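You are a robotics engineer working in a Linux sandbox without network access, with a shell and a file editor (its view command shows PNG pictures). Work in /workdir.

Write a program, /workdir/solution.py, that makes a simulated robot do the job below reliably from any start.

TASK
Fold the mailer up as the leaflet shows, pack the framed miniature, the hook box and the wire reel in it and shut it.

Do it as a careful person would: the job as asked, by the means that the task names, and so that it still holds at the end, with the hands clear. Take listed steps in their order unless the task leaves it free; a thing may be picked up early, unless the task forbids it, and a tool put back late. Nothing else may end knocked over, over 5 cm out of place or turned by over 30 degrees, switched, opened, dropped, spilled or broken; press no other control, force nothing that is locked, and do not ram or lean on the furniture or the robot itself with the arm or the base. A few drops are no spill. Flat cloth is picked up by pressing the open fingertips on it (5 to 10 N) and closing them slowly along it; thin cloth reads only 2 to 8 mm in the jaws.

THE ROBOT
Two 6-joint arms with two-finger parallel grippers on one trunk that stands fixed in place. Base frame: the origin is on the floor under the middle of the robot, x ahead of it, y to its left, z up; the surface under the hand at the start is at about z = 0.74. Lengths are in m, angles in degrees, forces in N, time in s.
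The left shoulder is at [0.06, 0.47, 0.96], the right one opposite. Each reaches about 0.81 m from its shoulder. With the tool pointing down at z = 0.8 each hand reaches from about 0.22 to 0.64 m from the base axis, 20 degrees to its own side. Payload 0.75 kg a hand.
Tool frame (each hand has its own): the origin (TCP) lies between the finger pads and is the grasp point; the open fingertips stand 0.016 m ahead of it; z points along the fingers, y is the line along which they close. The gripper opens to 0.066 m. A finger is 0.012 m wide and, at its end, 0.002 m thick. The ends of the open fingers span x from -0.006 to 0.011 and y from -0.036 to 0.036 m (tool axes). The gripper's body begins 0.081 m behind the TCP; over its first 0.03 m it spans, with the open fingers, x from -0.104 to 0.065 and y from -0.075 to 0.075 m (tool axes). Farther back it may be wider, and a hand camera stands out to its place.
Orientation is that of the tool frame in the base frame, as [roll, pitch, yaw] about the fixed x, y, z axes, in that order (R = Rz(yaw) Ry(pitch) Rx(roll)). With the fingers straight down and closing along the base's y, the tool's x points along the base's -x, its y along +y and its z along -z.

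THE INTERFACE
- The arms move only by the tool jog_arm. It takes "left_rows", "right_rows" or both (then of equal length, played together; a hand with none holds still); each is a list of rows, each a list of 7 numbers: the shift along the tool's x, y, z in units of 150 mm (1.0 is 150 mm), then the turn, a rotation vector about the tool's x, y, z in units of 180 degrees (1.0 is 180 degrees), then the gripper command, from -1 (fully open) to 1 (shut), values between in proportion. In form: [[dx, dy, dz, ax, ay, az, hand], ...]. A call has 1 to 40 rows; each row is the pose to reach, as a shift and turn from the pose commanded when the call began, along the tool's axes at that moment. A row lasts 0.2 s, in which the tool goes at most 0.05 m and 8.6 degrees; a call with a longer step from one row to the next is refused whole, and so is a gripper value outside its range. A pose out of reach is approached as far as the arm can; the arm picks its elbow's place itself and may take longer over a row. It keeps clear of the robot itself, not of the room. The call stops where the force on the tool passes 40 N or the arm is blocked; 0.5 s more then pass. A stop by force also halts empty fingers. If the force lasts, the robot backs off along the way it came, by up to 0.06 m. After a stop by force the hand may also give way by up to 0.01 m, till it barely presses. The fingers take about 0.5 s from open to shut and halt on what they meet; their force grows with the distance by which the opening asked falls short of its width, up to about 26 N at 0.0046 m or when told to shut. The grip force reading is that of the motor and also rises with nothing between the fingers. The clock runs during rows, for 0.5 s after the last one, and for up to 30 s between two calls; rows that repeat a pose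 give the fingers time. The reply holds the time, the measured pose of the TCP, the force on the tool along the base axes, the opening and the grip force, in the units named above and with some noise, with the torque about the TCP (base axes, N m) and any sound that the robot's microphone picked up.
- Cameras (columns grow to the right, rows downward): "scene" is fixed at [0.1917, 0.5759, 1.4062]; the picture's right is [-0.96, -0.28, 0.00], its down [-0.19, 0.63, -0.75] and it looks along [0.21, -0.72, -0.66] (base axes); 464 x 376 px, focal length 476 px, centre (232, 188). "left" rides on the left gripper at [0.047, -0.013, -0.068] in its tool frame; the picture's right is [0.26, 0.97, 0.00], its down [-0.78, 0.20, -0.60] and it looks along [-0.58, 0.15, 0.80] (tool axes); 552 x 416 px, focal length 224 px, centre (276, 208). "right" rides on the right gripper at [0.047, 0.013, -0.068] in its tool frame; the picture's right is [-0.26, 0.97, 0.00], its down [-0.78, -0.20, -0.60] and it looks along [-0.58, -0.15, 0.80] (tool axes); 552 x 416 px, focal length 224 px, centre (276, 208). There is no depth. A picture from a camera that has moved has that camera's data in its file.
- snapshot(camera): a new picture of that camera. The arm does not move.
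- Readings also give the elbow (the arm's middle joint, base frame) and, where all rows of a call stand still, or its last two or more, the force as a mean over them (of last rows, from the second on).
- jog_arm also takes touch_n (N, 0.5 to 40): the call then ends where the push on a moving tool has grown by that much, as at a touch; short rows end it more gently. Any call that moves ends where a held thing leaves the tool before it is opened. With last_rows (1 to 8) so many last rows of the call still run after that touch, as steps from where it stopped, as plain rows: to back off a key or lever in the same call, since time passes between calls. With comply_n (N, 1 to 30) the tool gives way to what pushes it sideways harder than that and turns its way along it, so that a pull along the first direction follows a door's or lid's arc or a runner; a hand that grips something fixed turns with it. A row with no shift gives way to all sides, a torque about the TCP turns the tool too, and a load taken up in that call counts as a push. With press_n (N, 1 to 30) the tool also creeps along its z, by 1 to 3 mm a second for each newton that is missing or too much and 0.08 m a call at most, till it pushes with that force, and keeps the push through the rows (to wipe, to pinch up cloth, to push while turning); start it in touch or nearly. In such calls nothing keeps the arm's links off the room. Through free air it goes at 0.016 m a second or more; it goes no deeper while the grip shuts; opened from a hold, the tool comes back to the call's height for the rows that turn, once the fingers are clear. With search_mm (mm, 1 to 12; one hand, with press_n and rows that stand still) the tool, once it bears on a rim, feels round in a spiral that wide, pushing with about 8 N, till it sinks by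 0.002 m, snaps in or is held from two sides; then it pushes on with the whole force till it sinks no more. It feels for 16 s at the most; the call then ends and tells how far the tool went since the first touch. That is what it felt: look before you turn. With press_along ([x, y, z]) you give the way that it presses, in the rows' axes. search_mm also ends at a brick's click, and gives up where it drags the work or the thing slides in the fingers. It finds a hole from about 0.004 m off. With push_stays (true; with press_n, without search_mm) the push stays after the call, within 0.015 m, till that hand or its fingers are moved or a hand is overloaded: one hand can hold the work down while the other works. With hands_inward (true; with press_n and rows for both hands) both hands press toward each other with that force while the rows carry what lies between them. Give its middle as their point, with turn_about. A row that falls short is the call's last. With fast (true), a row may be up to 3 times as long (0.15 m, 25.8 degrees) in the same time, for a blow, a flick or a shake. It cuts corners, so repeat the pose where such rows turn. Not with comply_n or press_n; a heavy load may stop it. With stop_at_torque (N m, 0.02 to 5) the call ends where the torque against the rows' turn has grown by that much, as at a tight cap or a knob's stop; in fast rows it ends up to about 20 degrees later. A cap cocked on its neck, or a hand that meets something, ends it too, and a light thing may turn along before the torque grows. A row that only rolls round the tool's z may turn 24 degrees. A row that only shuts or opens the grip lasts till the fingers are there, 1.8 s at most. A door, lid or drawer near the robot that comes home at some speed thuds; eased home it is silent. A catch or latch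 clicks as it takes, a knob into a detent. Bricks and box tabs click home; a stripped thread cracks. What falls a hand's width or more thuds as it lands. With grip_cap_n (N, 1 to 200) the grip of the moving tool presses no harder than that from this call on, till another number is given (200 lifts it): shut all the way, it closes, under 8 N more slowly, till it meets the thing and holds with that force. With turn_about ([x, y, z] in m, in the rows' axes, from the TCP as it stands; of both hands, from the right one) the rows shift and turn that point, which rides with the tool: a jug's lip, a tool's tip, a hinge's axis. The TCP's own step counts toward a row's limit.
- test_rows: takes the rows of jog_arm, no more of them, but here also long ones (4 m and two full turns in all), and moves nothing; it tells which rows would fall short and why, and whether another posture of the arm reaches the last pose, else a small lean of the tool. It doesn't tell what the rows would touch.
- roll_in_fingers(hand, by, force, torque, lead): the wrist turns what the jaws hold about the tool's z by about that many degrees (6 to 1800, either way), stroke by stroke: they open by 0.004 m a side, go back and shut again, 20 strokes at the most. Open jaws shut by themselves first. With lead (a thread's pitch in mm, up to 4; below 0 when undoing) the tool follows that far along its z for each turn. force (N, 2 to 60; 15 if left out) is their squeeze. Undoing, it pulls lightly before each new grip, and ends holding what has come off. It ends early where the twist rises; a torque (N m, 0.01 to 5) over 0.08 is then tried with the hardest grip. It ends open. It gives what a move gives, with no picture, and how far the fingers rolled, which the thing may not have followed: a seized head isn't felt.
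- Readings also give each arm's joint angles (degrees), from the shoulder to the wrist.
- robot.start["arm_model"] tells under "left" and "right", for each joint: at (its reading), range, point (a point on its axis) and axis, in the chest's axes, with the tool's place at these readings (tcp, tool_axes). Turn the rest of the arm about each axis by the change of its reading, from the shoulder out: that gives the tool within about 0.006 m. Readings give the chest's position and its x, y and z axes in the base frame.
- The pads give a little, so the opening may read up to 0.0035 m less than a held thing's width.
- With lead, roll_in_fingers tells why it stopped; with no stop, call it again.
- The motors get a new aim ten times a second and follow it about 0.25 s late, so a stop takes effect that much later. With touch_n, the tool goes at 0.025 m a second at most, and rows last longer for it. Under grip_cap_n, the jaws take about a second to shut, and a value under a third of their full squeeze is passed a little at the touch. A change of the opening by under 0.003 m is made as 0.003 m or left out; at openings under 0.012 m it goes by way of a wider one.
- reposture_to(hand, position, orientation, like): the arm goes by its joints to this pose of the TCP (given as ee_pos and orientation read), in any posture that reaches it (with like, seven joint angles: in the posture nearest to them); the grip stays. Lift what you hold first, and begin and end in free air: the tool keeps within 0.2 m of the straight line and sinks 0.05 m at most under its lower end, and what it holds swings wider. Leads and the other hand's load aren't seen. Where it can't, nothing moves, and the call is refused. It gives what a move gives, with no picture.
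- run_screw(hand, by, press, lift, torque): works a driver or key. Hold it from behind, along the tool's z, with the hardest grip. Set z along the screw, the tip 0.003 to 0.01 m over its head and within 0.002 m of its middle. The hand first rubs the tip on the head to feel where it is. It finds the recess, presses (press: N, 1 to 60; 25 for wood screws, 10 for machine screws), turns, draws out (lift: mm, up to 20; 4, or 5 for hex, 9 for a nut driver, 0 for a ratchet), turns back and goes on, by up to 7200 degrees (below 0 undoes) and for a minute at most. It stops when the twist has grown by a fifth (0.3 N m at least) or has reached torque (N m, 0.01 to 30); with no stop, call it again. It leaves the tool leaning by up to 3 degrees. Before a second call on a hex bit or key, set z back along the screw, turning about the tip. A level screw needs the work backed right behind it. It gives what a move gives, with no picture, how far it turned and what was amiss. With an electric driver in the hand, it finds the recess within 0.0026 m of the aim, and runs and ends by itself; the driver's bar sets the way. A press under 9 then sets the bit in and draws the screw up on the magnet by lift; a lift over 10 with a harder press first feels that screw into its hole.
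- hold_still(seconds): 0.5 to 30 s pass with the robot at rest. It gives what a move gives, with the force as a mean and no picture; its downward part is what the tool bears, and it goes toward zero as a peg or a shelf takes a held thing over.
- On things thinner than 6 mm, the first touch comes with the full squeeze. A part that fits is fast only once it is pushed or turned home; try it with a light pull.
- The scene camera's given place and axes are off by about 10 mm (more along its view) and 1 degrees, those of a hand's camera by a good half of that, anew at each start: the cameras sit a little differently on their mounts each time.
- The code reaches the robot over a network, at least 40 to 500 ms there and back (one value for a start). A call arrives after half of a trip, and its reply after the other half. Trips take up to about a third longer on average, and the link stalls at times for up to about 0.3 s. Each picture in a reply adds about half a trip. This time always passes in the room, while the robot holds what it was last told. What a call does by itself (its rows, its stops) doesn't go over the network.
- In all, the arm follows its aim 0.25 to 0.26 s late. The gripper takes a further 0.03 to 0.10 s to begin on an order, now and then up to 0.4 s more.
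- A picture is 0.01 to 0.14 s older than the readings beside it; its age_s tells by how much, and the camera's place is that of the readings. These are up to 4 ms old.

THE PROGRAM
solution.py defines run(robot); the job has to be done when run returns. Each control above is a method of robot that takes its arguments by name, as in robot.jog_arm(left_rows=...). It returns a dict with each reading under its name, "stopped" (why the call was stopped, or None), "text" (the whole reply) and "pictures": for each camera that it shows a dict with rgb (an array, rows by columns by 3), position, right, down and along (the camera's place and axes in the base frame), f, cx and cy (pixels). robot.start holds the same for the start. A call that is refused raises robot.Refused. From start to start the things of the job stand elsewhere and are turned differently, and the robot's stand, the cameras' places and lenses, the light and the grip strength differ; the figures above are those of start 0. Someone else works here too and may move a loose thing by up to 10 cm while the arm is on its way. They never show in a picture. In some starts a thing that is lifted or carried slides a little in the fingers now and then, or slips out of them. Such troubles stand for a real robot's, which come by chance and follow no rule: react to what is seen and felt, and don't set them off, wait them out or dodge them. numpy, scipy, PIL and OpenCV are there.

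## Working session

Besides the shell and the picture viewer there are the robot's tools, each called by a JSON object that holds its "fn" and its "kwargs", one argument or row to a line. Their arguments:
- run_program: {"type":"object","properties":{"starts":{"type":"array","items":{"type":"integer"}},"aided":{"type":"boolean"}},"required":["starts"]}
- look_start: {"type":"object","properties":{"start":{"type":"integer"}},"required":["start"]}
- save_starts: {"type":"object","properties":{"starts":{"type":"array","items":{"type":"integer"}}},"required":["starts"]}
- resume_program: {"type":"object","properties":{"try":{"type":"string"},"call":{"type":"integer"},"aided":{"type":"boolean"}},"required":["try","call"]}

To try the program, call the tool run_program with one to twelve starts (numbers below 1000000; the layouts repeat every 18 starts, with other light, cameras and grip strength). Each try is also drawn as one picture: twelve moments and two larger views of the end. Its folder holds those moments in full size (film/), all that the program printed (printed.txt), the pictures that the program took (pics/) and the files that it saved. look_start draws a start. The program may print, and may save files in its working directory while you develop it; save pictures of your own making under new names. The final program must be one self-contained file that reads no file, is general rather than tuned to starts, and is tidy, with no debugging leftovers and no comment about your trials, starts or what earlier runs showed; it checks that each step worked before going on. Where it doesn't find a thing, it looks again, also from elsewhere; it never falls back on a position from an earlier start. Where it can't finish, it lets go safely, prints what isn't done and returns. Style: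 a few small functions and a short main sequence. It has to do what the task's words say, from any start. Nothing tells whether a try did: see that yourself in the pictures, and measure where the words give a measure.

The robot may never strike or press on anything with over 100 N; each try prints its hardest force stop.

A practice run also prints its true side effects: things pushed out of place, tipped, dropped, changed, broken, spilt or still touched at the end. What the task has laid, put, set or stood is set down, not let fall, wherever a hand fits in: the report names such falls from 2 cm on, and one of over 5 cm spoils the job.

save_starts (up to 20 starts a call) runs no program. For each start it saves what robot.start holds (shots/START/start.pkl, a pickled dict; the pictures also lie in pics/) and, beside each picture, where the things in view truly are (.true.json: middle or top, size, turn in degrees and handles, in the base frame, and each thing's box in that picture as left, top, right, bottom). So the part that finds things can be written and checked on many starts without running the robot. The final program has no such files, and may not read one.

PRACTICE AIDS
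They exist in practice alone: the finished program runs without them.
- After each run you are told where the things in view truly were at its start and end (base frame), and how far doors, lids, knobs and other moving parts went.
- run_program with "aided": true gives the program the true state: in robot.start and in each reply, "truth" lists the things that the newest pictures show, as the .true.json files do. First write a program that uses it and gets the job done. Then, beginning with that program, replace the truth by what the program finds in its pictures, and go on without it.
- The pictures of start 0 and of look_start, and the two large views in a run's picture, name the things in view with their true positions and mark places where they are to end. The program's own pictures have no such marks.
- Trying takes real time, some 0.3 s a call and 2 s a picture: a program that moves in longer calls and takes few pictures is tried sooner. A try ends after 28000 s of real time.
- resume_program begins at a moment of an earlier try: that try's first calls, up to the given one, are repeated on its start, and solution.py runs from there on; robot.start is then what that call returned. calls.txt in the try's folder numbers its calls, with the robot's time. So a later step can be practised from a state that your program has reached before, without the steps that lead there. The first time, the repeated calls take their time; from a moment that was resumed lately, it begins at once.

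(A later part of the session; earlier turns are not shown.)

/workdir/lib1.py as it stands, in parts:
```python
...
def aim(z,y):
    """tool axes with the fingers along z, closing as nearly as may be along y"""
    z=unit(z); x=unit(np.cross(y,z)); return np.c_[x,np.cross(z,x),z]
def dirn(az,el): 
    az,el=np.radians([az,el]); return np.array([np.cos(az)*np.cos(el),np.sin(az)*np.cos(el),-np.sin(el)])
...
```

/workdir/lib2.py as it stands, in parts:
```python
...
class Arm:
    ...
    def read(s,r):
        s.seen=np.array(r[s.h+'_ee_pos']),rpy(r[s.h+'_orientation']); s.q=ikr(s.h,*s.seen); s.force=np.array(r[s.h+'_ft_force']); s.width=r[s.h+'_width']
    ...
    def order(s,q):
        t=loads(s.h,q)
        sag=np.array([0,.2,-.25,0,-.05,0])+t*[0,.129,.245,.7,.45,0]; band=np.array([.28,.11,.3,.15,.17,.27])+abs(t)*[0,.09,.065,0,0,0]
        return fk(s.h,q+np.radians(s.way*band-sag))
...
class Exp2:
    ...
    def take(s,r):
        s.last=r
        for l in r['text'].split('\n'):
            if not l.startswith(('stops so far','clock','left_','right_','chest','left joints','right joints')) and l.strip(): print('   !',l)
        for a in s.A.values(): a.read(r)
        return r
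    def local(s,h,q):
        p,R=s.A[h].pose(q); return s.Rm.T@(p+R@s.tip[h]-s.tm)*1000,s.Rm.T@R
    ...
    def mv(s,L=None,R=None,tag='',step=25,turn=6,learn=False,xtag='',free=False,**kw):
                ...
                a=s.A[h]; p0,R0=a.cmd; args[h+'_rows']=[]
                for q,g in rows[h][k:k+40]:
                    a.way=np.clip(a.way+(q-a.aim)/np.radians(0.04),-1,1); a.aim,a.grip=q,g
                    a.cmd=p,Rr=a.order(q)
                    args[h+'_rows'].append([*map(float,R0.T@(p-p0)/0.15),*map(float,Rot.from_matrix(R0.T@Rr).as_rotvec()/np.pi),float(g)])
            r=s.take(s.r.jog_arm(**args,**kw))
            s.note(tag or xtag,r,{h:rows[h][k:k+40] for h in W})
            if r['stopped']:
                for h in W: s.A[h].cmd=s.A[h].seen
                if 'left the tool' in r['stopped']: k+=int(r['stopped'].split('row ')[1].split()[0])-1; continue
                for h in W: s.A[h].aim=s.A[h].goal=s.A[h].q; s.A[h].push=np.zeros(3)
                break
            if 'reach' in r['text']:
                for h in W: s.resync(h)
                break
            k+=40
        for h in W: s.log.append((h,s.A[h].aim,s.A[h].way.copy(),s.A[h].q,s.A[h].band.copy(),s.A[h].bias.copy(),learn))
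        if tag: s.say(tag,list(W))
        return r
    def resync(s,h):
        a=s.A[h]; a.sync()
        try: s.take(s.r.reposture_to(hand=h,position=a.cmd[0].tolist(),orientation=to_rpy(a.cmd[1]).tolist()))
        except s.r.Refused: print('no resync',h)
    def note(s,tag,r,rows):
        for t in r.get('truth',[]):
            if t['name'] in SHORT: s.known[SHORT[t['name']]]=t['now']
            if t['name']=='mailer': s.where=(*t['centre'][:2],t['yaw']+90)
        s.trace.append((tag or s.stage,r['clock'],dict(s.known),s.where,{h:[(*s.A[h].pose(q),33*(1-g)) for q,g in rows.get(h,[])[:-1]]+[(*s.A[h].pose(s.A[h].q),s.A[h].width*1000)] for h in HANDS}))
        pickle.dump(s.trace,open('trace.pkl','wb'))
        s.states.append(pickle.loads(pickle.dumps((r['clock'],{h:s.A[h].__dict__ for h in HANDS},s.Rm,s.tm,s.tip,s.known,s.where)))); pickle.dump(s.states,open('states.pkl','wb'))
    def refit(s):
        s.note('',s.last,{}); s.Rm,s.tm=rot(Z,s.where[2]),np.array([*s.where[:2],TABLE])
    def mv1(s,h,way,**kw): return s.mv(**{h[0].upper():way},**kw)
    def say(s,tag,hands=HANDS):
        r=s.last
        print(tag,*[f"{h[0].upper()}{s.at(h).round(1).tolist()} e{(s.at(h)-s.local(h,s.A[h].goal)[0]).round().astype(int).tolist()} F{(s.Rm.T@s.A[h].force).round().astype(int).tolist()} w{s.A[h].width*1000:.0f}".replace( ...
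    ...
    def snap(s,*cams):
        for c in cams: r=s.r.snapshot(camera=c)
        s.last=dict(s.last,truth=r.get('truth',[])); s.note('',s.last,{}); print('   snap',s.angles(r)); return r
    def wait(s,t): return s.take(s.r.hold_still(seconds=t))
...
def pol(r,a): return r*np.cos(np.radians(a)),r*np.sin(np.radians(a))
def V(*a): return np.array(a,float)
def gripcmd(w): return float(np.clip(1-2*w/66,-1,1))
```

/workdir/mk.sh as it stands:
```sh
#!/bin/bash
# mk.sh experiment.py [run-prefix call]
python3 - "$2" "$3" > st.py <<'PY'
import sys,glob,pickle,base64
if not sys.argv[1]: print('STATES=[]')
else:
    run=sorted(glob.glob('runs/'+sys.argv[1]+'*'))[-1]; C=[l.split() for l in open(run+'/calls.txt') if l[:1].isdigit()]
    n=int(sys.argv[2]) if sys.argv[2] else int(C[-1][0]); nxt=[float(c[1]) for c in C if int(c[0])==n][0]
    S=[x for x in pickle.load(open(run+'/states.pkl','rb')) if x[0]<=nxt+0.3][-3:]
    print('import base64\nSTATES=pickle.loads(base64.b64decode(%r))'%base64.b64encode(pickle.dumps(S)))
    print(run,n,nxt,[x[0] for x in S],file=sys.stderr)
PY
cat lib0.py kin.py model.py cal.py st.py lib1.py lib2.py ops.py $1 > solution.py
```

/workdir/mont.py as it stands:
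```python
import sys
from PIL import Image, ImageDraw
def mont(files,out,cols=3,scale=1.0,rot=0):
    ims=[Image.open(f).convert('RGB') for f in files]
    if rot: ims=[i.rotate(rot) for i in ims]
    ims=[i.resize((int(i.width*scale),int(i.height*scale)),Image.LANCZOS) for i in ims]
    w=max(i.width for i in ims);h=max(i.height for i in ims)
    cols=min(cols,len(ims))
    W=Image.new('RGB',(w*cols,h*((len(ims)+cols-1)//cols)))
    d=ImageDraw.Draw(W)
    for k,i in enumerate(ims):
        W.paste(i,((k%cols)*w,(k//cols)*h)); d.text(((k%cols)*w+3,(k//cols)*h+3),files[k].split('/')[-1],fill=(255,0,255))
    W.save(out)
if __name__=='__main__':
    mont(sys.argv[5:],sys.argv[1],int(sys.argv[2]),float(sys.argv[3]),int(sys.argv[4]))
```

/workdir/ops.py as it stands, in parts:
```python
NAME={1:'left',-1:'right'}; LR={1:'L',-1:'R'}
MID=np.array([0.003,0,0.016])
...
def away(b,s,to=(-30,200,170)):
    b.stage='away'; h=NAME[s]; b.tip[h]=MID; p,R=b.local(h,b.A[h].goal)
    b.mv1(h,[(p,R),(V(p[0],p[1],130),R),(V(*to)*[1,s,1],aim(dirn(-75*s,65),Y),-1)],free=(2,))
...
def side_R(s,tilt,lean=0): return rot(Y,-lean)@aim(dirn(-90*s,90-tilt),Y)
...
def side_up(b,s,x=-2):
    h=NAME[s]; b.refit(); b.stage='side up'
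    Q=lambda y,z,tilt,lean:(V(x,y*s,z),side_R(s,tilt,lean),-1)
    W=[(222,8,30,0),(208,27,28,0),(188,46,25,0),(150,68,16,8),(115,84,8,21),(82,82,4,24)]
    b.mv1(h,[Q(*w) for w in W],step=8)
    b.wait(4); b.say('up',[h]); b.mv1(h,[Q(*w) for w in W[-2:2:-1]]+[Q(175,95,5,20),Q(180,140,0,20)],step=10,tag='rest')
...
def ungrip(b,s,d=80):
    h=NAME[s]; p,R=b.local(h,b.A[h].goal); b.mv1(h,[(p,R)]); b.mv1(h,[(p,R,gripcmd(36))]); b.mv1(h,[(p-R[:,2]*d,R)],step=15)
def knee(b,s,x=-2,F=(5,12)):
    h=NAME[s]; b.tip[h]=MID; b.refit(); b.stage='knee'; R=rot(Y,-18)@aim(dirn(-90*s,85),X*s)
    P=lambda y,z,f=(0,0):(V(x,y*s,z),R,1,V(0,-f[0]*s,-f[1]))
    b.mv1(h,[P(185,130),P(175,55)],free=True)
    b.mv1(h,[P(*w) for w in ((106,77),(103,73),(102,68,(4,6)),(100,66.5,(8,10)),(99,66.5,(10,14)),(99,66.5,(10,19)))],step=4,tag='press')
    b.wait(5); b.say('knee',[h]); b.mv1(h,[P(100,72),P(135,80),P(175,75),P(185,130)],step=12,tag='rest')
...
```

View /workdir/runs/046_start2/pics/198_left.png

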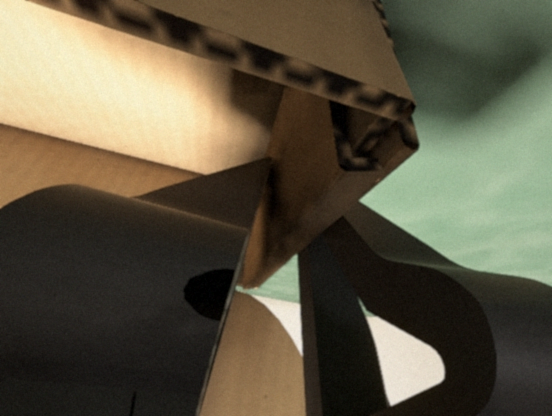

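View /workdir/runs/046_start2/film.png

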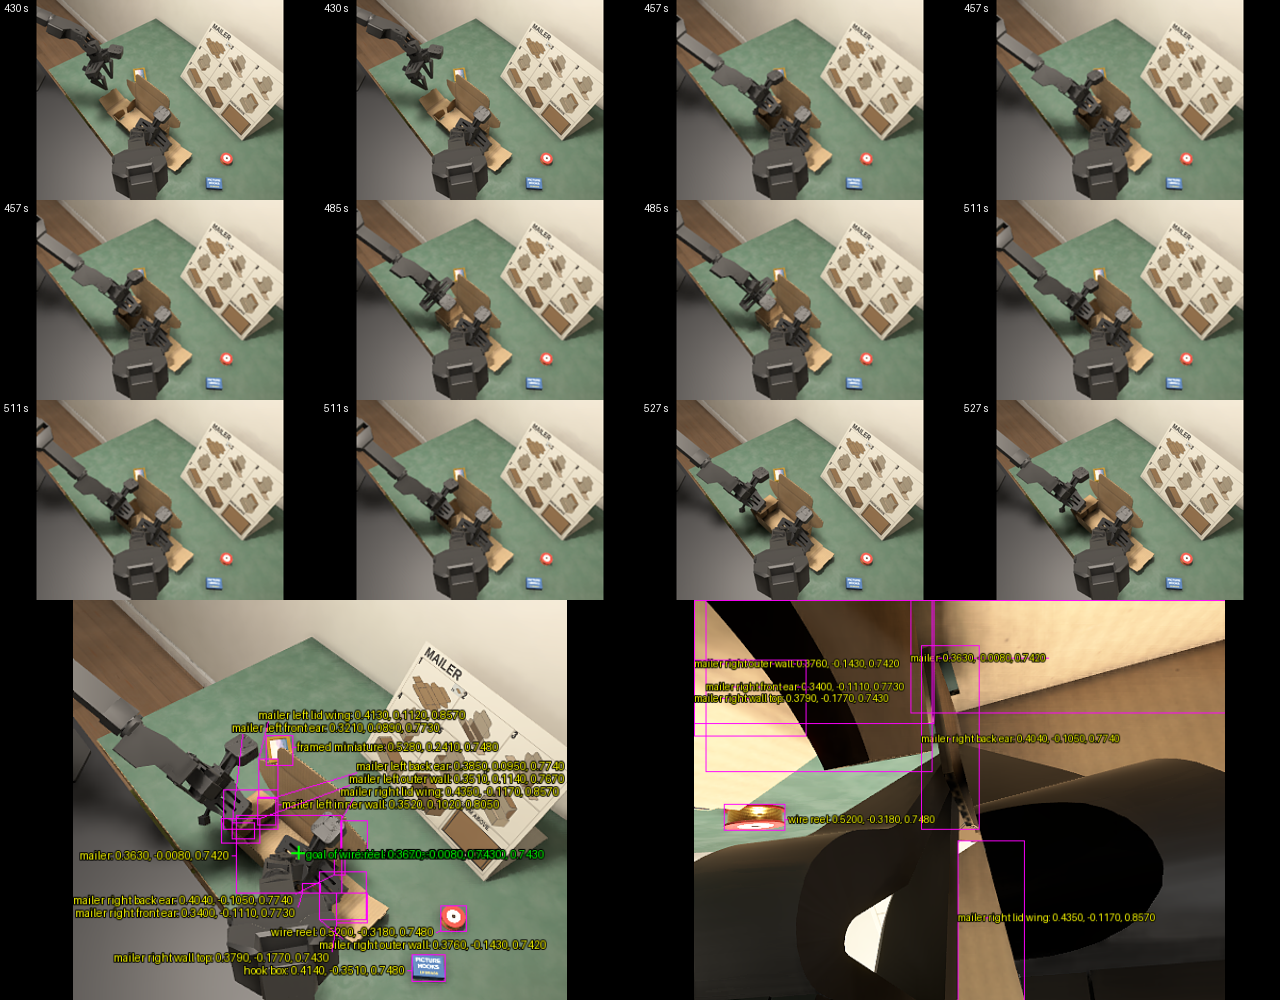

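```bash
cd /workdir; python3 - <<'E'
import pickle
for r in ('046','036'):
    import glob
    S=pickle.load(open(glob.glob('runs/'+r+'*')[0]+'/states.pkl','rb'))
    for x in S[-12:]:
        k=x[5]; print(r,x[0],[k.get(n) for n in ('outerL','topL','innerL','fearL','bearL','front','back')],round(x[1]['left']['width']*1000,1),round(x[1]['right']['width']*1000,1))
E
python3 - <<'E'
s=open('/workdir/lib2.py').read()
s=s.replace("""                for h in W: s.A[h].cmd=s.A[h].seen
                if 'left the tool' in r['stopped']: k+=""","""                if 'left the tool' in r['stopped']:
                    s.say('   after stop',list(W))
                    for h in W: a=s.A[h]; a.way=np.zeros(6); a.aim=a.q; a.cmd=a.order(a.q)
                else:
                    for h in W: s.A[h].cmd=s.A[h].seen
                if 'left the tool' in r['stopped']: k+=""")
s=s.replace("""    def resync(s,h):""","""    def jaw(s,h,w,n=1,tag='',**kw):
        a=s.A[h]; a.grip=gripcmd(w); r=s.take(s.r.jog_arm(**{h+'_rows':[[0,0,0,0,0,0,a.grip]]*n},**kw)); s.note(tag,r,{})
        if r['stopped']: a.way=np.zeros(6); a.aim=a.q; a.cmd=a.order(a.q)
        if tag: s.say(tag,[h])
    def resync(s,h):""")
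open('/workdir/lib2.py','w').write(s)
E
cat > e20.py <<'E'
def tabpos(b,k='L'):
    o,t,i=[b.known.get(n+k,0) for n in ('outer','top','inner')]
    p=V(103.2,1.5)+pol(63.1,o)+pol(6.9,o+t)+pol(63.8,o+t+i)
    Rr=b.local('left',b.A['left'].q)[1]
    print(f'        angles {o:.1f} {t:.1f} {i:.1f} tab {p.round(1)} ydir {Rr[:,1].round(3)} grip {b.last["left_grasp_force"]}')
def run(robot):
    b=Exp2(robot,2,(0.348,-0.009,4.0)); look=lambda:b.snap('scene','left','right')
    b.refit(); R=aim(dirn(-90,80),X); b.tip['left']=MID
    b.mv(L=[(V(-80,70,120),R,1),(V(-80,70,52),R)],free=True); b.mv(L=[(V(-58,70,52),R)],step=6); b.mv(L=[(V(-80,70,52),R),(V(-80,70,120),R)],tag='front'); b.snap('left')
    Q=lambda y,z:(V(-2,y,z),side_R(1,30),-1); b.tip['left']=MID+[0,0.033,0]; b.mv(L=[Q(245,100),Q(243,3)],free=True)
    side_up(b,1); knee(b,1); b.snap('left')
    s,x,h=1,-2,'left'; b.tip[h]=MID; b.refit(); b.stage='roll'
    def P(y,z,w,tilt):
        R=side_R(s,tilt,24); return V(x,y*s,z)-R[:,1]*s*w/2,R,gripcmd(w)
    b.mv1(h,[P(240,110,66,20),P(235,46,66,20)],free=True)
    b.mv1(h,[P(*w) for w in [(177,54,66,20),(137,50,66,20),(120,50,56,20),(104,51,46,20),(104,43,40,14),(104,32,36,6),(105,18,34,0)]],step=6,tag='in'); tabpos(b)
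    b.refit()
    C=lambda y,z,tilt,f=(0,0,0):(V(x,y,z),side_R(s,tilt,24),None,f)
    for w,y in ((26,91),(20,94),(15,96),(11,98),(6,99),(0,99.7)):
        b.mv1(h,[C(y,19,0)],step=4); b.jaw(h,w,tag=f'w{w}'); tabpos(b)
    b.snap('left')
    for t in (-4,-8,-4,0,4,8,0):
        b.mv1(h,[C(99.7,19,t)],step=4,turn=2,tag=f'tilt{t}'); tabpos(b)
    b.mv1(h,[C(99.7,19,0,(0,0,-15))],step=4,tag='down'); tabpos(b)
    b.jaw(h,9,tag='w9'); tabpos(b)
    b.mv1(h,[C(99.7,14,0,(0,0,-15))],step=4,tag='down'); tabpos(b)
    b.mv1(h,[C(99.7,18,0)],step=4,tag='down'); tabpos(b)
    b.snap('left')
    b.jaw(h,25,tag='open'); tabpos(b)
    p,R=b.local('left',b.A['left'].goal)
    r=b.mv(L=[(p-R[:,2]*70,R)],tag='up'); b.snap('left')
E
./mk.sh e20.py 039 126
```

```text
046 512.4 [89.0, 92.0, 71.2, 89.4, 89.4, 87.0, 87.5] 24.6 1.8
046 514.3 [89.3, 74.0, 98.0, 89.4, 89.4, 87.0, 87.4] 18.4 1.8
046 515.5 [89.0, 73.7, 94.4, 89.4, 89.4, 87.0, 87.4] 18.4 1.8
046 517.7 [89.9, 69.4, 109.3, 89.5, 89.5, 87.0, 86.4] 12.4 1.8
046 518.8 [89.9, 69.4, 109.2, 89.5, 89.5, 87.0, 86.3] 12.4 1.8
046 520.4 [89.9, 70.1, 110.0, 89.5, 89.5, 87.0, 86.2] 8.7 1.8
046 522.1 [89.7, 69.5, 106.8, 89.5, 89.5, 87.0, 86.1] 11.5 1.8
046 523.1 [89.8, 69.4, 106.7, 89.5, 89.5, 87.0, 86.2] 11.7 1.8
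046 523.1 [89.8, 69.4, 106.7, 89.5, 89.5, 87.0, 86.2] 11.7 1.8
046 525.1 [88.1, 67.6, 88.9, 89.2, 89.2, 87.0, 86.2] 39.6 1.8
046 526.6 [51.5, 52.5, 62.7, 88.1, 88.3, 87.0, 86.2] 39.6 1.8
046 526.6 [51.5, 52.5, 62.7, 88.1, 88.3, 87.0, 86.2] 39.6 1.8
036 413.8 [44.8, 31.5, 8.4, 89.5, 92.5, 79.2, 86.4] 66.0 1.8
036 413.8 [44.8, 31.5, 8.4, 89.5, 92.5, 79.2, 86.4] 66.0 1.8
036 416.4 [44.7, 31.5, 8.4, 89.5, 92.5, 79.2, 86.4] 66.0 1.8
036 418.6 [58.7, 39.4, 10.3, 89.5, 92.5, 79.2, 86.4] 66.0 1.8
036 420.9 [81.0, 40.7, 10.3, 89.5, 92.5, 79.2, 86.4] 66.0 1.8
036 422.8 [90.5, 60.3, 17.3, 92.9, 92.5, 79.2, 86.4] 65.8 1.8
036 424.5 [90.5, 72.4, 36.1, 95.4, 92.6, 79.2, 86.4] 66.0 1.8
036 426.0 [87.8, 74.0, 60.0, 88.9, 92.6, 79.2, 86.4] 45.1 1.8
036 427.9 [88.7, 70.0, 85.9, 89.2, 91.3, 79.2, 86.3] 30.6 1.8
036 429.5 [89.2, 68.6, 99.2, 89.3, 90.1, 79.2, 86.3] 18.2 1.8
036 430.7 [90.0, 68.1, 109.6, 90.5, 89.6, 79.2, 86.2] 10.3 1.8
036 430.7 [90.0, 67.5, 111.1, 90.3, 89.6, 79.2, 86.2] 10.3 1.8runs/039_start2 126 433.1 [430.0, 433.1, 433.1]
```

{"fn": "resume_program", "kwargs": {
  "try": "runs/039_start2",
  "call": 126,
  "aided": true
}}

```text
start 2: the program ran to its end; ended at 542 s after 43 calls; force stops 0; side effects: mailer right back ear is still touched; picture: runs/047_start2/film.png
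truly, at the start (base frame, m): mailer middle [0.348, -0.009, 0.741], turned -86.0 degrees; framed miniature middle [0.528, 0.241, 0.748], turned 60.0 degrees; mailer inside top [0.352, -0.008, 0.743], turned -86.0 degrees; hook box middle [0.414, -0.351, 0.748], turned -44.0 degrees; wire reel middle [0.52, -0.318, 0.748], turned -110.0 degrees; mailer right inner wall middle [0.363, -0.212, 0.741], turned to 0.0 degrees (shut 90.0, open 0.0); mailer right wall top middle [0.36, -0.178, 0.741], turned to 0.0 degrees (shut 90.0, open 0.0); mailer right outer wall middle [0.358, -0.143, 0.741], turned to -0.0 degrees (shut 90.0, open 0.0); mailer right back ear middle [0.441, -0.126, 0.741], turned to 0.0 degrees (shut 90.0, open 0.0); mailer right front ear middle [0.273, -0.138, 0.741], turned to -0.0 degrees (shut 90.0, open 0.0); mailer left outer wall middle [0.339, 0.126, 0.741], turned to -0.0 degrees (shut 90.0, open 0.0); mailer left back ear middle [0.423, 0.121, 0.741], turned to 0.0 degrees (shut 90.0, open 0.0); mailer right lid wing middle [0.525, -0.112, 0.741], turned to 0.0 degrees (shut 90.0, open 0.0); mailer left wall top middle [0.336, 0.161, 0.741], turned to 0.0 degrees (shut 90.0, open 0.0); mailer back wall middle [0.434, -0.003, 0.741], turned to -0.0 degrees (shut 90.0, open 0.0); mailer left front ear middle [0.255, 0.109, 0.741], turned to -0.0 degrees (shut 90.0, open 0.0)
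truly, at the end (base frame, m): mailer middle [0.364, -0.003, 0.742], turned -87.0 degrees; framed miniature middle [0.528, 0.241, 0.748], turned 60.0 degrees; mailer inside top [0.368, -0.002, 0.743], turned -87.0 degrees; hook box middle [0.414, -0.351, 0.748], turned -44.0 degrees; wire reel middle [0.52, -0.318, 0.748], turned -110.0 degrees; mailer right back ear middle [0.401, -0.102, 0.773], turned to 87.7 degrees (shut 90.0, open 0.0); mailer left wall top middle [0.359, 0.098, 0.805], turned to 79.8 degrees (shut 90.0, open 0.0); mailer right front ear middle [0.337, -0.104, 0.773], turned to 89.1 degrees (shut 90.0, open 0.0); mailer right outer wall middle [0.371, -0.137, 0.742], turned to 0.7 degrees (shut 90.0, open 0.0); mailer left front ear middle [0.327, 0.096, 0.773], turned to 89.5 degrees (shut 90.0, open 0.0); mailer left inner wall middle [0.359, 0.094, 0.775], turned to 99.4 degrees (shut 90.0, open 0.0); mailer left outer wall middle [0.358, 0.101, 0.773], turned to 89.6 degrees (shut 90.0, open 0.0); mailer right lid wing middle [0.431, -0.114, 0.857], turned to 0.0 degrees (shut 90.0, open 0.0); mailer right wall top middle [0.372, -0.172, 0.743], turned to 5.1 degrees (shut 90.0, open 0.0); mailer back wall middle [0.42, 0.0, 0.773], turned to 86.1 degrees (shut 90.0, open 0.0); mailer left lid wing middle [0.419, 0.116, 0.857], turned to 0.1 degrees (shut 90.0, open 0.0)
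truly, parts that move: mailer right inner wall turns from 90 (shut) to 0 (open) degrees: 0 at the start, 0 to 18.8 on the way, 18.8 at the end; mailer right wall top turns from 90 (shut) to 0 (open) degrees: 0 at the start, 0 to 5.1 on the way, 5.1 at the end; mailer right outer wall turns from 90 (shut) to 0 (open) degrees: -0 at the start, -0 to 1.8 on the way, 0.7 at the end; mailer right back ear turns from 90 (shut) to 0 (open) degrees: 0 at the start, 0 to 91 on the way, 87.7 at the end; mailer right front ear turns from 90 (shut) to 0 (open) degrees: -0 at the start, -0 to 89.3 on the way, 89.1 at the end; mailer left outer wall turns from 90 (shut) to 0 (open) degrees: -0 at the start, -0 to 90.5 on the way, 89.6 at the end; mailer left back ear turns from 90 (shut) to 0 (open) degrees: 0 at the start, 0 to 93.4 on the way, 89.5 at the end; mailer right lid wing turns from 90 (shut) to 0 (open) degrees: 0 at the start, 0 to 0 on the way, 0 at the end
03  1.     0.002] grip 0.7
w6 L[-1.6,99.8,17.7] e[0,1,-1] F[3,-5,-1] w8 innerL=110 bearR=89 M[2,-1,2] 0 t0
        angles 90.0 69.9 110.2 tab [96.8  3.2] ydir [ 0.001  1.    -0.001] grip 21.4
w0 L[-1.5,100.1,17.8] e[0,0,-1] F[2,-5,0] w8  M[2,-1,2] 0 t0
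        angles 90.0 69.9 110.2 tab [96.8  3.2] ydir [ 0.001  1.    -0.001] grip 21.5
   snap  M[2,-1,2] 0 t0
tilt-4 L[-3.5,99.0,18.0] e[-2,-1,-1] F[-2,5,3] w9 outerL=90 topL=73 innerL=107 bearR=90 M[2,-3,2] 0 t0
        angles 90.3 73.3 106.9 tab [96.8  2.7] ydir [-0.023  0.998  0.065] grip 22.6
tilt-8 L[-4.6,97.7,18.9] e[-3,-2,0] F[-3,6,3] w9 topL=75 innerL=105 M[2,-4,3] 1 t1
        angles 90.4 75.3 104.9 tab [96.7  2.5] ydir [-0.053  0.991  0.122] grip 24.6
tilt-4 L[-3.6,98.4,18.1] e[-2,-1,-1] F[2,-6,0] w9 back=87 topL=74 innerL=106 M[2,-3,2] 0 t0
        angles 90.3 73.9 106.3 tab [96.8  2.7] ydir [-0.025  0.998  0.062] grip 22.7
tilt0 L[-2.8,99.5,17.5] e[-1,0,-2] F[2,-6,0] w8 topL=72 innerL=108 M[2,-2,2] 0 t0
        angles 89.9 72.3 107.9 tab [96.9  2.9] ydir [0.001 1.    0.001] grip 21.6
tilt4 L[-2.9,100.6,17.1] e[-1,1,-2] F[2,-6,1] w9 topL=71 innerL=109 bearR=89 M[1,0,2] 0 t0
        angles 89.9 71.2 109.0 tab [96.9  3. ] ydir [ 0.028  0.998 -0.06 ] grip 22.7
tilt8 L[-2.2,102.1,16.9] e[0,2,-2] F[4,-8,0] w10 topL=70 innerL=110 M[0,1,2] -1 t0
        angles 89.9 70.0 110.1 tab [96.8  3.2] ydir [ 0.054  0.991 -0.12 ] grip 25.7
tilt0 L[-3.4,100.6,17.0] e[-1,1,-2] F[-2,5,2] w8 topL=76 innerL=105 M[1,-1,2] 0 t0
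        angles 90.0 75.5 104.7 tab [96.7  2.5] ydir [0.006 1.    0.003] grip 22.1
down L[-4.0,100.5,15.8] e[-2,1,-3] F[3,-5,15] w8 topL=76 innerL=104 M[0,-1,2] 0 t0
        angles 89.8 76.5 103.8 tab [96.8  2.4] ydir [0.005 1.    0.006] grip 21.4
w9 L[-10.6,106.7,4.5] e[-9,7,-14] F[2,-4,4] w11 topL=80 innerL=100 bearR=88 M[-3,5,2] -1 t0
        angles 89.7 80.0 100.3 tab [96.7  2. ] ydir [0.006 1.    0.027] grip 1.7
down L[-10.4,106.3,4.2] e[-8,7,-10] F[-4,2,13] w10  M[-3,5,2] -1 t0
        angles 89.7 80.1 100.3 tab [96.9  2. ] ydir [0.006 1.    0.027] grip 0.0
   ! heard: click, click
down L[-5.6,102.9,12.2] e[-4,3,-6] F[0,-1,-6] w9 outerR=2 M[1,2,5] -1 t2
        angles 89.7 80.1 100.2 tab [96.7  2. ] ydir [0.002 1.    0.017] grip 6.2
   snap  M[2,2,5] -1 t2
open L[-3.6,98.4,17.7] e[-2,-1,0] F[0,-2,-4] w25 outerR=1 M[4,2,2] -2 t0
        angles 89.6 79.8 99.4 tab [95.5  2.1] ydir [0.002 1.    0.002] grip 0.0
up L[-32.1,100.5,79.5] e[-2,1,-2] F[2,-3,-3] w25  M[4,1,2] -2 t0
   snap  M[4,1,2] -2 t0
```

```bash
cd /workdir; sed -n 1,26p runs/047_start2/printed.txt | cut -c1-200; tail -22 runs/047_start2/calls.txt; ls runs/047_start2/pics; python3 mont.py v/m.png 2 1 0 $(ls runs/047_start2/pics/*.png | tail -3) runs/047_start2/film/11*
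```

```text
front L[-80.7,68.5,121.5] e[-1,-2,1] F[2,-1,-3] w0 front=87 back=88 fearL=91 topR=5 innerR=19 fearR=89 bearR=89 M[3,-1,1] -2 t0
   snap  M[3,-1,1] -2 t0
up L[-0.2,81.3,83.5] e[2,-1,2] F[-2,5,2] w66 outerL=81 topL=12 innerL=71
rest L[-1.8,179.6,141.0] e[0,0,1] F[1,-1,-4] w66 topL=4 innerL=40
press L[-1.0,93.9,66.2] e[1,-5,0] F[6,0,14] w0 outerL=90 topL=82 fearL=93 bearL=93
knee L[-1.4,93.8,65.7] e[1,-5,-1] F[5,1,14] w0 topL=88 fearL=92
rest L[-2.2,184.3,130.5] e[0,-1,1] F[0,0,-3] w0 topL=50 M[-1,0,1] 1 t0
   snap  M[-1,0,1] 1 t0
LIMIT left [ -47.   12.  137.   83.    3. -130.]
LIMIT left [ -52.   15.  129.   51.    7. -102.]
in L[0.0,88.6,19.7] e[2,1,2] F[-1,5,4] w32 topL=89 innerL=66
        angles 89.8 88.6 65.8 tab [68.8  7.4] ydir [-0.002  1.    -0.001] grip 1.4
w26 L[-0.4,93.0,19.4] e[2,2,0] F[1,-3,-2] w25 topL=91 innerL=71 fearL=90 bearL=90
        angles 90.0 90.6 71.4 tab [76.6  3.9] ydir [-0.001  1.     0.001] grip 1.6
   ! stopped in row 1 (left hand): the held thing left the tool; the commanded pose is now the measured one
w20 L[-0.1,95.5,21.0] e[2,2,2] F[0,-1,2] w20 outerL=89 topL=82 innerL=85 M[1,-1,2] 0 t0
        angles 89.2 82.0 85.1 tab [82.2  3.7] ydir [-0.011  1.    -0.004] grip 4.9
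   ! stopped in row 1 (left hand): the held thing left the tool; the commanded pose is now the measured one
w15 L[-3.5,97.6,16.2] e[-1,2,-3] F[0,0,1] w15 topL=70 innerL=109 bearR=90 M[1,-3,1] 0 t0
        angles 89.8 69.5 109.1 tab [95.2  3.3] ydir [0.008 1.    0.006] grip 0.0
w11 L[-1.6,99.7,17.9] e[0,2,-1] F[3,-5,-4] w11  M[2,-1,2] 0 t0
        angles 89.9 69.4 109.2 tab [95.2  3.3] ydir [-0.003  1.     0.002] grip 0.7
w6 L[-1.6,99.8,17.7] e[0,1,-1] F[3,-5,-1] w8 innerL=110 bearR=89 M[2,-1,2] 0 t0
        angles 90.0 69.9 110.2 tab [96.8  3.2] ydir [ 0.001  1.    -0.001] grip 21.4
w0 L[-1.5,100.1,17.8] e[0,0,-1] F[2,-5,0] w8  M[2,-1,2] 0 t0
        angles 90.0 69.9 110.2 tab [96.8  3.2] ydir [ 0.001  1.    -0.001] grip 21.5
148 514.3 s jog_arm
149 515.7 s jog_arm
150 516.8 s jog_arm
151 518.1 s jog_arm
152 519.2 s jog_arm
153 520.4 s jog_arm
154 520.8 s snapshot
155 522.3 s jog_arm
156 523.7 s jog_arm
157 525.0 s jog_arm
158 526.4 s jog_arm
159 527.6 s jog_arm
160 528.9 s jog_arm
161 530.7 s jog_arm
162 532.6 s jog_arm
163 534.3 s jog_arm
164 535.6 s jog_arm
165 538.0 s jog_arm
166 538.3 s snapshot
167 539.6 s jog_arm
168 541.1 s jog_arm
169 541.5 s snapshot
169_left.json
169_left.png
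180_left.json
180_left.png
196_left.json
196_left.png
208_left.json
208_left.png
212_left.json
212_left.png
```

View /workdir/v/m.png

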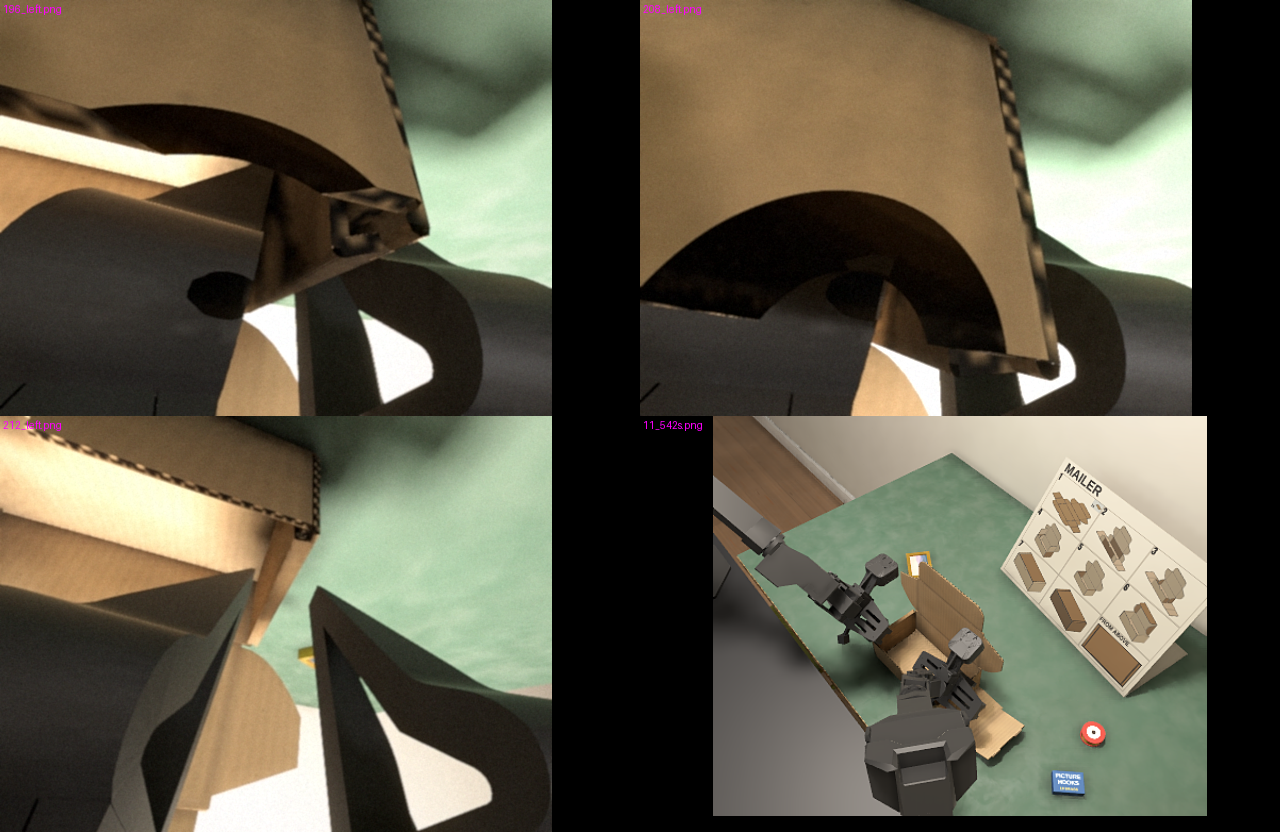

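```bash
cd /workdir; cat >> ops.py <<'E'
def tabpos(b,s):
    o,t,i=[b.known.get(n+LR[s],0) for n in ('outer','top','inner')]
    print(f'        angles {o:.1f} {t:.1f} {i:.1f} tab {(V(103.2,1.5)+pol(63.1,o)+pol(6.9,o+t)+pol(63.8,o+t+i)).round(1)} grip {b.last[NAME[s]+"_grasp_force"]}')
def under(b,s):
    h=NAME[s]; b.refit(); Q=lambda y,z:(V(-2,y*s,z),side_R(s,30),-1); b.tip[h]=MID+[0,0.033*s,0]; b.mv1(h,[Q(245,100),Q(243,3)],free=True)
def roll3(b,s,x=-2):
    h=NAME[s]; b.tip[h]=MID; b.refit(); b.stage='roll'
    def P(y,z,w,tilt):
        R=side_R(s,tilt,24); return V(x,y*s,z)-R[:,1]*s*w/2,R,gripcmd(w)
    b.mv1(h,[P(240,110,66,20),P(235,46,66,20)],free=True)
    b.mv1(h,[P(*w) for w in [(177,54,66,20),(137,50,66,20),(120,50,56,20),(104,51,46,20),(104,43,40,14),(104,32,36,6),(105,20,34,0)]],step=6,tag='in'); tabpos(b,s)
    b.refit()
    C=lambda y,z,f=(0,0,0):(V(x,y*s,z),side_R(s,0,24),None,f)
    for w,y,z in ((25,91,21),(17,95,24),(8,98.5,28)):
        b.mv1(h,[C(y,z)],step=4); b.jaw(h,w,tag=f'w{w}'); tabpos(b,s)
    for k in range(3):
        b.mv1(h,[C(99.7,28),C(99.7,20,(0,0,-14))],step=2,tag='slide'); tabpos(b,s); T=b.last['text']
        b.mv1(h,[C(99.7,20)]); T+=b.last['text']; T+=b.wait(3)['text']; b.say('w',[h]); tabpos(b,s)
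        if 'click' in T: break
        b.jaw(h,13); b.mv1(h,[C(99.2,28)],step=4); b.jaw(h,7-k,tag='again')
    b.jaw(h,0,tag='tight')
def side_wall(b,s):
    under(b,s); side_up(b,s); knee(b,s); roll3(b,s)
E
cat > e21.py <<'E'
def run(robot):
    b=Exp2(robot,2,(0.348,-0.009,4.0)); look=lambda:b.snap('scene','left','right')
    b.refit(); R=aim(dirn(-90,80),X); b.tip['left']=MID
    b.mv(L=[(V(-80,70,120),R,1),(V(-80,70,52),R)],free=True); b.mv(L=[(V(-58,70,52),R)],step=6); b.mv(L=[(V(-80,70,52),R),(V(-80,70,120),R)],tag='front'); b.snap('left')
    side_wall(b,1)
    ungrip(b,-1); b.snap('right','scene'); away(b,-1); b.snap('right')
    side_wall(b,-1)
    ungrip(b,-1); ungrip(b,1); away(b,1); away(b,-1); look()
E
./mk.sh e21.py 039 126
```

```text
runs/039_start2 126 433.1 [430.0, 433.1, 433.1]
```

{"fn": "resume_program", "kwargs": {
  "try": "runs/039_start2",
  "call": 126,
  "aided": true
}}

```text
start 2: the program ran to its end; ended at 670 s after 77 calls; force stops 0; side effects: none; picture: runs/048_start2/film.png
truly, at the start (base frame, m): mailer middle [0.348, -0.009, 0.741], turned -86.0 degrees; framed miniature middle [0.528, 0.241, 0.748], turned 60.0 degrees; mailer inside top [0.352, -0.008, 0.743], turned -86.0 degrees; hook box middle [0.414, -0.351, 0.748], turned -44.0 degrees; wire reel middle [0.52, -0.318, 0.748], turned -110.0 degrees; mailer right inner wall middle [0.363, -0.212, 0.741], turned to 0.0 degrees (shut 90.0, open 0.0); mailer right wall top middle [0.36, -0.178, 0.741], turned to 0.0 degrees (shut 90.0, open 0.0); mailer right outer wall middle [0.358, -0.143, 0.741], turned to -0.0 degrees (shut 90.0, open 0.0); mailer right back ear middle [0.441, -0.126, 0.741], turned to 0.0 degrees (shut 90.0, open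 0.0); mailer right front ear middle [0.273, -0.138, 0.741], turned to -0.0 degrees (shut 90.0, open 0.0); mailer left outer wall middle [0.339, 0.126, 0.741], turned to -0.0 degrees (shut 90.0, open 0.0); mailer left back ear middle [0.423, 0.121, 0.741], turned to 0.0 degrees (shut 90.0, open 0.0); mailer right lid wing middle [0.525, -0.112, 0.741], turned to 0.0 degrees (shut 90.0, open 0.0); mailer left wall top middle [0.336, 0.161, 0.741], turned to 0.0 degrees (shut 90.0, open 0.0); mailer back wall middle [0.434, -0.003, 0.741], turned to -0.0 degrees (shut 90.0, open 0.0); mailer left front ear middle [0.255, 0.109, 0.741], turned to -0.0 degrees (shut 90.0, open 0.0)
truly, at the end (base frame, m): mailer middle [0.367, -0.013, 0.741], turned -85.0 degrees; framed miniature middle [0.528, 0.241, 0.748], turned 60.0 degrees; mailer inside top [0.371, -0.013, 0.743], turned -85.0 degrees; hook box middle [0.414, -0.351, 0.748], turned -44.0 degrees; wire reel middle [0.52, -0.318, 0.748], turned -110.0 degrees; mailer right lid wing middle [0.435, -0.123, 0.857], turned to 0.0 degrees (shut 90.0, open 0.0); mailer left lid wing middle [0.417, 0.106, 0.857], turned to 0.1 degrees (shut 90.0, open 0.0); mailer right wall top middle [0.378, -0.156, 0.794], turned to 34.1 degrees (shut 90.0, open 0.0); mailer right inner wall middle [0.376, -0.128, 0.81], turned to 71.2 degrees (shut 90.0, open 0.0); mailer left wall top middle [0.359, 0.087, 0.805], turned to 81.3 degrees (shut 90.0, open 0.0); mailer left outer wall middle [0.359, 0.09, 0.773], turned to 89.6 degrees (shut 90.0, open 0.0); mailer right outer wall middle [0.376, -0.136, 0.766], turned to 51.2 degrees (shut 90.0, open 0.0); mailer left inner wall middle [0.359, 0.083, 0.775], turned to 98.0 degrees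 (shut 90.0, open 0.0); mailer right front ear middle [0.344, -0.116, 0.772], turned to 88.5 degrees (shut 90.0, open 0.0); mailer left back ear middle [0.39, 0.089, 0.773], turned to 89.5 degrees (shut 90.0, open 0.0); mailer right back ear middle [0.406, -0.111, 0.773], turned to 88.2 degrees (shut 90.0, open 0.0)
truly, parts that move: mailer right inner wall turns from 90 (shut) to 0 (open) degrees: 0 at the start, 0 to 124 on the way, 71.2 at the end; mailer right wall top turns from 90 (shut) to 0 (open) degrees: 0 at the start, 0 to 60.6 on the way, 34.1 at the end; mailer right outer wall turns from 90 (shut) to 0 (open) degrees: -0 at the start, -0 to 90.5 on the way, 51.2 at the end; mailer right back ear turns from 90 (shut) to 0 (open) degrees: 0 at the start, 0 to 90.2 on the way, 88.2 at the end; mailer right front ear turns from 90 (shut) to 0 (open) degrees: -0 at the start, -0 to 90.1 on the way, 88.5 at the end; mailer left outer wall turns from 90 (shut) to 0 (open) degrees: -0 at the start, -0 to 90.4 on the way, 89.6 at the end; mailer left back ear turns from 90 (shut) to 0 (open) degrees: 0 at the start, 0 to 93.5 on the way, 89.5 at the end; mailer right lid wing turns from 90 (shut) to 0 (open) degrees: 0 at the start, 0 to 0 on the way, 0 at the end
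80.5 99.9 tab [96.8  2. ] grip 13.0
w L[-1.3,100.0,20.1] e[1,0,0] F[0,2,0] w9  M[2,-1,2] 0 t0
        angles 89.7 80.5 99.8 tab [96.7  2. ] grip 12.2
tight L[-0.8,99.3,21.2] e[1,0,1] F[1,1,-1] w9  M[3,-2,3] 0 t1
   snap  M[4,-2,4] 0 t1
   snap  M[5,-4,6] 0 t0
up R[6.2,-86.2,90.7] e[8,-4,9] F[-2,-5,2] w66 topR=21 innerR=59 M[3,3,5] 1 t2
rest R[1.6,-184.7,148.1] e[4,-5,8] F[1,0,-3] w66 topR=10 innerR=33 M[3,2,5] 1 t1
press R[-0.1,-92.5,71.9] e[2,6,5] F[5,2,14] w0 outerR=90 topR=33 innerR=54 M[-3,-1,5] -2 t2
knee R[-1.4,-92.2,71.2] e[1,7,5] F[5,1,13] w0 topR=41 innerR=49 M[-4,-1,5] -2 t2
rest R[1.1,-187.6,137.5] e[3,-3,8] F[-1,0,-2] w0 topR=20 innerR=33 M[-1,-2,7] 0 t1
LIMIT right [ 35.  16. 131.  60.   7. -36.]
LIMIT right [ 46.  20. 121.   6.   8.  26.]
in R[4.8,-88.8,29.8] e[7,-1,10] F[-3,-2,3] w36 outerR=88 topR=50 innerR=101 M[2,2,5] 0 t2
        angles 87.6 49.5 100.8 tab [66.9 15.2] grip 0.6
w25 R[6.4,-92.9,32.8] e[8,-2,12] F[0,0,-2] w24 outerR=89 topR=47 innerR=113 M[2,1,6] 1 t1
        angles 89.0 46.9 112.9 tab [76.3  9.9] grip 1.3
w17 R[3.6,-97.9,32.4] e[6,-3,8] F[2,1,-2] w18 outerR=90 innerR=123 M[0,-1,7] 0 t1
        angles 90.1 46.0 122.6 tab [85.6  6.8] grip 0.2
w8 R[2.3,-100.9,35.9] e[4,-2,8] F[2,5,1] w9 topR=53 innerR=124 M[-1,-2,9] 0 t0
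        angles 90.5 53.3 124.0 tab [94.6  4.9] grip 17.4
slide R[2.0,-101.9,27.8] e[4,-2,8] F[-3,2,18] w8 topR=60 innerR=120 M[-2,-2,5] 0 t2
        angles 90.4 60.1 119.5 tab [96.8  4.2] grip 15.9
w R[4.8,-100.7,29.7] e[7,-1,10] F[-1,0,0] w8  M[1,-1,6] 0 t2
        angles 90.4 60.4 119.2 tab [96.7  4.2] grip 14.7
again R[4.5,-101.1,37.0] e[6,-2,9] F[1,2,0] w8 topR=59 innerR=121 M[0,-2,10] 0 t1
slide R[1.5,-102.9,27.1] e[3,-3,7] F[-3,1,17] w8 topR=60 innerR=119 M[-2,-3,5] 0 t2
        angles 90.4 60.5 119.1 tab [96.7  4.2] grip 14.6
w R[5.2,-101.3,30.2] e[7,-2,10] F[-1,0,0] w8  M[1,-1,7] 0 t1
        angles 90.4 60.6 119.0 tab [96.7  4.1] grip 14.5
again R[4.1,-101.8,36.9] e[6,-3,9] F[-1,0,0] w8 topR=58 innerR=121 M[0,-3,10] 0 t1
slide R[1.9,-102.7,26.9] e[4,-3,7] F[-2,0,18] w8 topR=60 innerR=119 M[-2,-3,5] 0 t2
        angles 90.4 60.3 119.3 tab [96.7  4.2] grip 19.9
w R[4.5,-101.4,30.1] e[6,-2,10] F[-1,-1,0] w8  M[0,-1,7] 0 t1
        angles 90.4 60.3 119.3 tab [96.7  4.2] grip 19.9
again R[3.6,-102.1,36.6] e[6,-3,9] F[0,1,0] w8 topL=82 innerL=99 topR=58 innerR=121 M[-1,-3,10] 0 t1
tight R[3.7,-102.1,36.9] e[6,-3,9] F[0,0,0] w8  M[-1,-3,10] 0 t1
   snap outerR=51 topR=34 innerR=71 bearR=88 M[-4,-5,1] -1 t0
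```

```bash
cd /workdir; cut -c1-190 $(ls -d runs/* | tail -1)/printed.txt | head -60
```

```text
front L[-81.0,68.5,121.7] e[-1,-1,2] F[2,-1,-3] w0 front=87 back=88 fearL=91 topR=5 innerR=19 fearR=89 bearR=89 M[3,-1,1] -2 t0
   snap  M[3,-1,1] -2 t0
up L[-0.0,81.0,83.9] e[2,-1,2] F[-2,4,2] w66 outerL=81 topL=12 innerL=70
rest L[-2.2,179.4,140.6] e[0,-1,1] F[1,-1,-3] w66 topL=4 innerL=39
press L[-1.1,94.0,66.0] e[1,-5,-1] F[5,2,15] w0 outerL=90 topL=84 bearL=94
knee L[-1.3,93.9,65.8] e[1,-5,-1] F[5,1,14] w0 topL=86
rest L[-1.7,184.2,130.5] e[0,-1,0] F[0,-1,-3] w0 topL=49 M[-1,0,1] 1 t0
LIMIT left [ -47.   12.  137.   83.    3. -130.]
LIMIT left [ -52.   15.  129.   51.    7. -102.]
in L[-2.4,87.2,21.3] e[0,-1,1] F[-1,4,4] w32 topL=86 innerL=68 fearL=89 bearL=89 M[1,-3,1] 0 t0
        angles 89.5 85.8 68.0 tab [68.2  8.2] grip 1.3
w25 L[-1.1,92.3,22.2] e[1,1,1] F[-1,0,-4] w24 topL=89 innerL=73 bearR=90 M[2,-2,2] 0 t0
        angles 90.4 89.0 72.8 tab [76.4  3.9] grip 3.5
   ! stopped in row 1 (left hand): the held thing left the tool; the commanded pose is now the measured one
w17 L[-1.1,96.6,25.9] e[1,2,2] F[0,1,2] w16 topL=74 innerL=97 M[3,-1,2] 0 t0
        angles 90.0 73.6 97.4 tab [86.6  3.5] grip 3.8
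w8 L[-2.1,100.0,26.6] e[0,1,-1] F[1,-4,0] w9 topL=71 innerL=109 M[2,-1,2] 0 t0
        angles 89.9 71.1 109.0 tab [96.8  3. ] grip 11.6
   ! heard: click, click
slide L[-2.0,100.0,19.4] e[0,0,-1] F[1,-1,16] w9 topL=80 innerL=100 M[2,-1,2] 0 t0
        angles 89.7 80.5 99.9 tab [96.8  2. ] grip 13.0
w L[-1.3,100.0,20.1] e[1,0,0] F[0,2,0] w9  M[2,-1,2] 0 t0
        angles 89.7 80.5 99.8 tab [96.7  2. ] grip 12.2
tight L[-0.8,99.3,21.2] e[1,0,1] F[1,1,-1] w9  M[3,-2,3] 0 t1
   snap  M[4,-2,4] 0 t1
   snap  M[5,-4,6] 0 t0
up R[6.2,-86.2,90.7] e[8,-4,9] F[-2,-5,2] w66 topR=21 innerR=59 M[3,3,5] 1 t2
rest R[1.6,-184.7,148.1] e[4,-5,8] F[1,0,-3] w66 topR=10 innerR=33 M[3,2,5] 1 t1
press R[-0.1,-92.5,71.9] e[2,6,5] F[5,2,14] w0 outerR=90 topR=33 innerR=54 M[-3,-1,5] -2 t2
knee R[-1.4,-92.2,71.2] e[1,7,5] F[5,1,13] w0 topR=41 innerR=49 M[-4,-1,5] -2 t2
rest R[1.1,-187.6,137.5] e[3,-3,8] F[-1,0,-2] w0 topR=20 innerR=33 M[-1,-2,7] 0 t1
LIMIT right [ 35.  16. 131.  60.   7. -36.]
LIMIT right [ 46.  20. 121.   6.   8.  26.]
in R[4.8,-88.8,29.8] e[7,-1,10] F[-3,-2,3] w36 outerR=88 topR=50 innerR=101 M[2,2,5] 0 t2
        angles 87.6 49.5 100.8 tab [66.9 15.2] grip 0.6
w25 R[6.4,-92.9,32.8] e[8,-2,12] F[0,0,-2] w24 outerR=89 topR=47 innerR=113 M[2,1,6] 1 t1
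        angles 89.0 46.9 112.9 tab [76.3  9.9] grip 1.3
w17 R[3.6,-97.9,32.4] e[6,-3,8] F[2,1,-2] w18 outerR=90 innerR=123 M[0,-1,7] 0 t1
        angles 90.1 46.0 122.6 tab [85.6  6.8] grip 0.2
w8 R[2.3,-100.9,35.9] e[4,-2,8] F[2,5,1] w9 topR=53 innerR=124 M[-1,-2,9] 0 t0
        angles 90.5 53.3 124.0 tab [94.6  4.9] grip 17.4
slide R[2.0,-101.9,27.8] e[4,-2,8] F[-3,2,18] w8 topR=60 innerR=120 M[-2,-2,5] 0 t2
        angles 90.4 60.1 119.5 tab [96.8  4.2] grip 15.9
w R[4.8,-100.7,29.7] e[7,-1,10] F[-1,0,0] w8  M[1,-1,6] 0 t2
        angles 90.4 60.4 119.2 tab [96.7  4.2] grip 14.7
again R[4.5,-101.1,37.0] e[6,-2,9] F[1,2,0] w8 topR=59 innerR=121 M[0,-2,10] 0 t1
slide R[1.5,-102.9,27.1] e[3,-3,7] F[-3,1,17] w8 topR=60 innerR=119 M[-2,-3,5] 0 t2
        angles 90.4 60.5 119.1 tab [96.7  4.2] grip 14.6
w R[5.2,-101.3,30.2] e[7,-2,10] F[-1,0,0] w8  M[1,-1,7] 0 t1
        angles 90.4 60.6 119.0 tab [96.7  4.1] grip 14.5
again R[4.1,-101.8,36.9] e[6,-3,9] F[-1,0,0] w8 topR=58 innerR=121 M[0,-3,10] 0 t1
slide R[1.9,-102.7,26.9] e[4,-3,7] F[-2,0,18] w8 topR=60 innerR=119 M[-2,-3,5] 0 t2
        angles 90.4 60.3 119.3 tab [96.7  4.2] grip 19.9
w R[4.5,-101.4,30.1] e[6,-2,10] F[-1,-1,0] w8  M[0,-1,7] 0 t1
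        angles 90.4 60.3 119.3 tab [96.7  4.2] grip 19.9
again R[3.6,-102.1,36.6] e[6,-3,9] F[0,1,0] w8 topL=82 innerL=99 topR=58 innerR=121 M[-1,-3,10] 0 t1
tight R[3.7,-102.1,36.9] e[6,-3,9] F[0,0,0] w8  M[-1,-3,10] 0 t1
   snap outerR=51 topR=34 innerR=71 bearR=88 M[-4,-5,1] -1 t0
```

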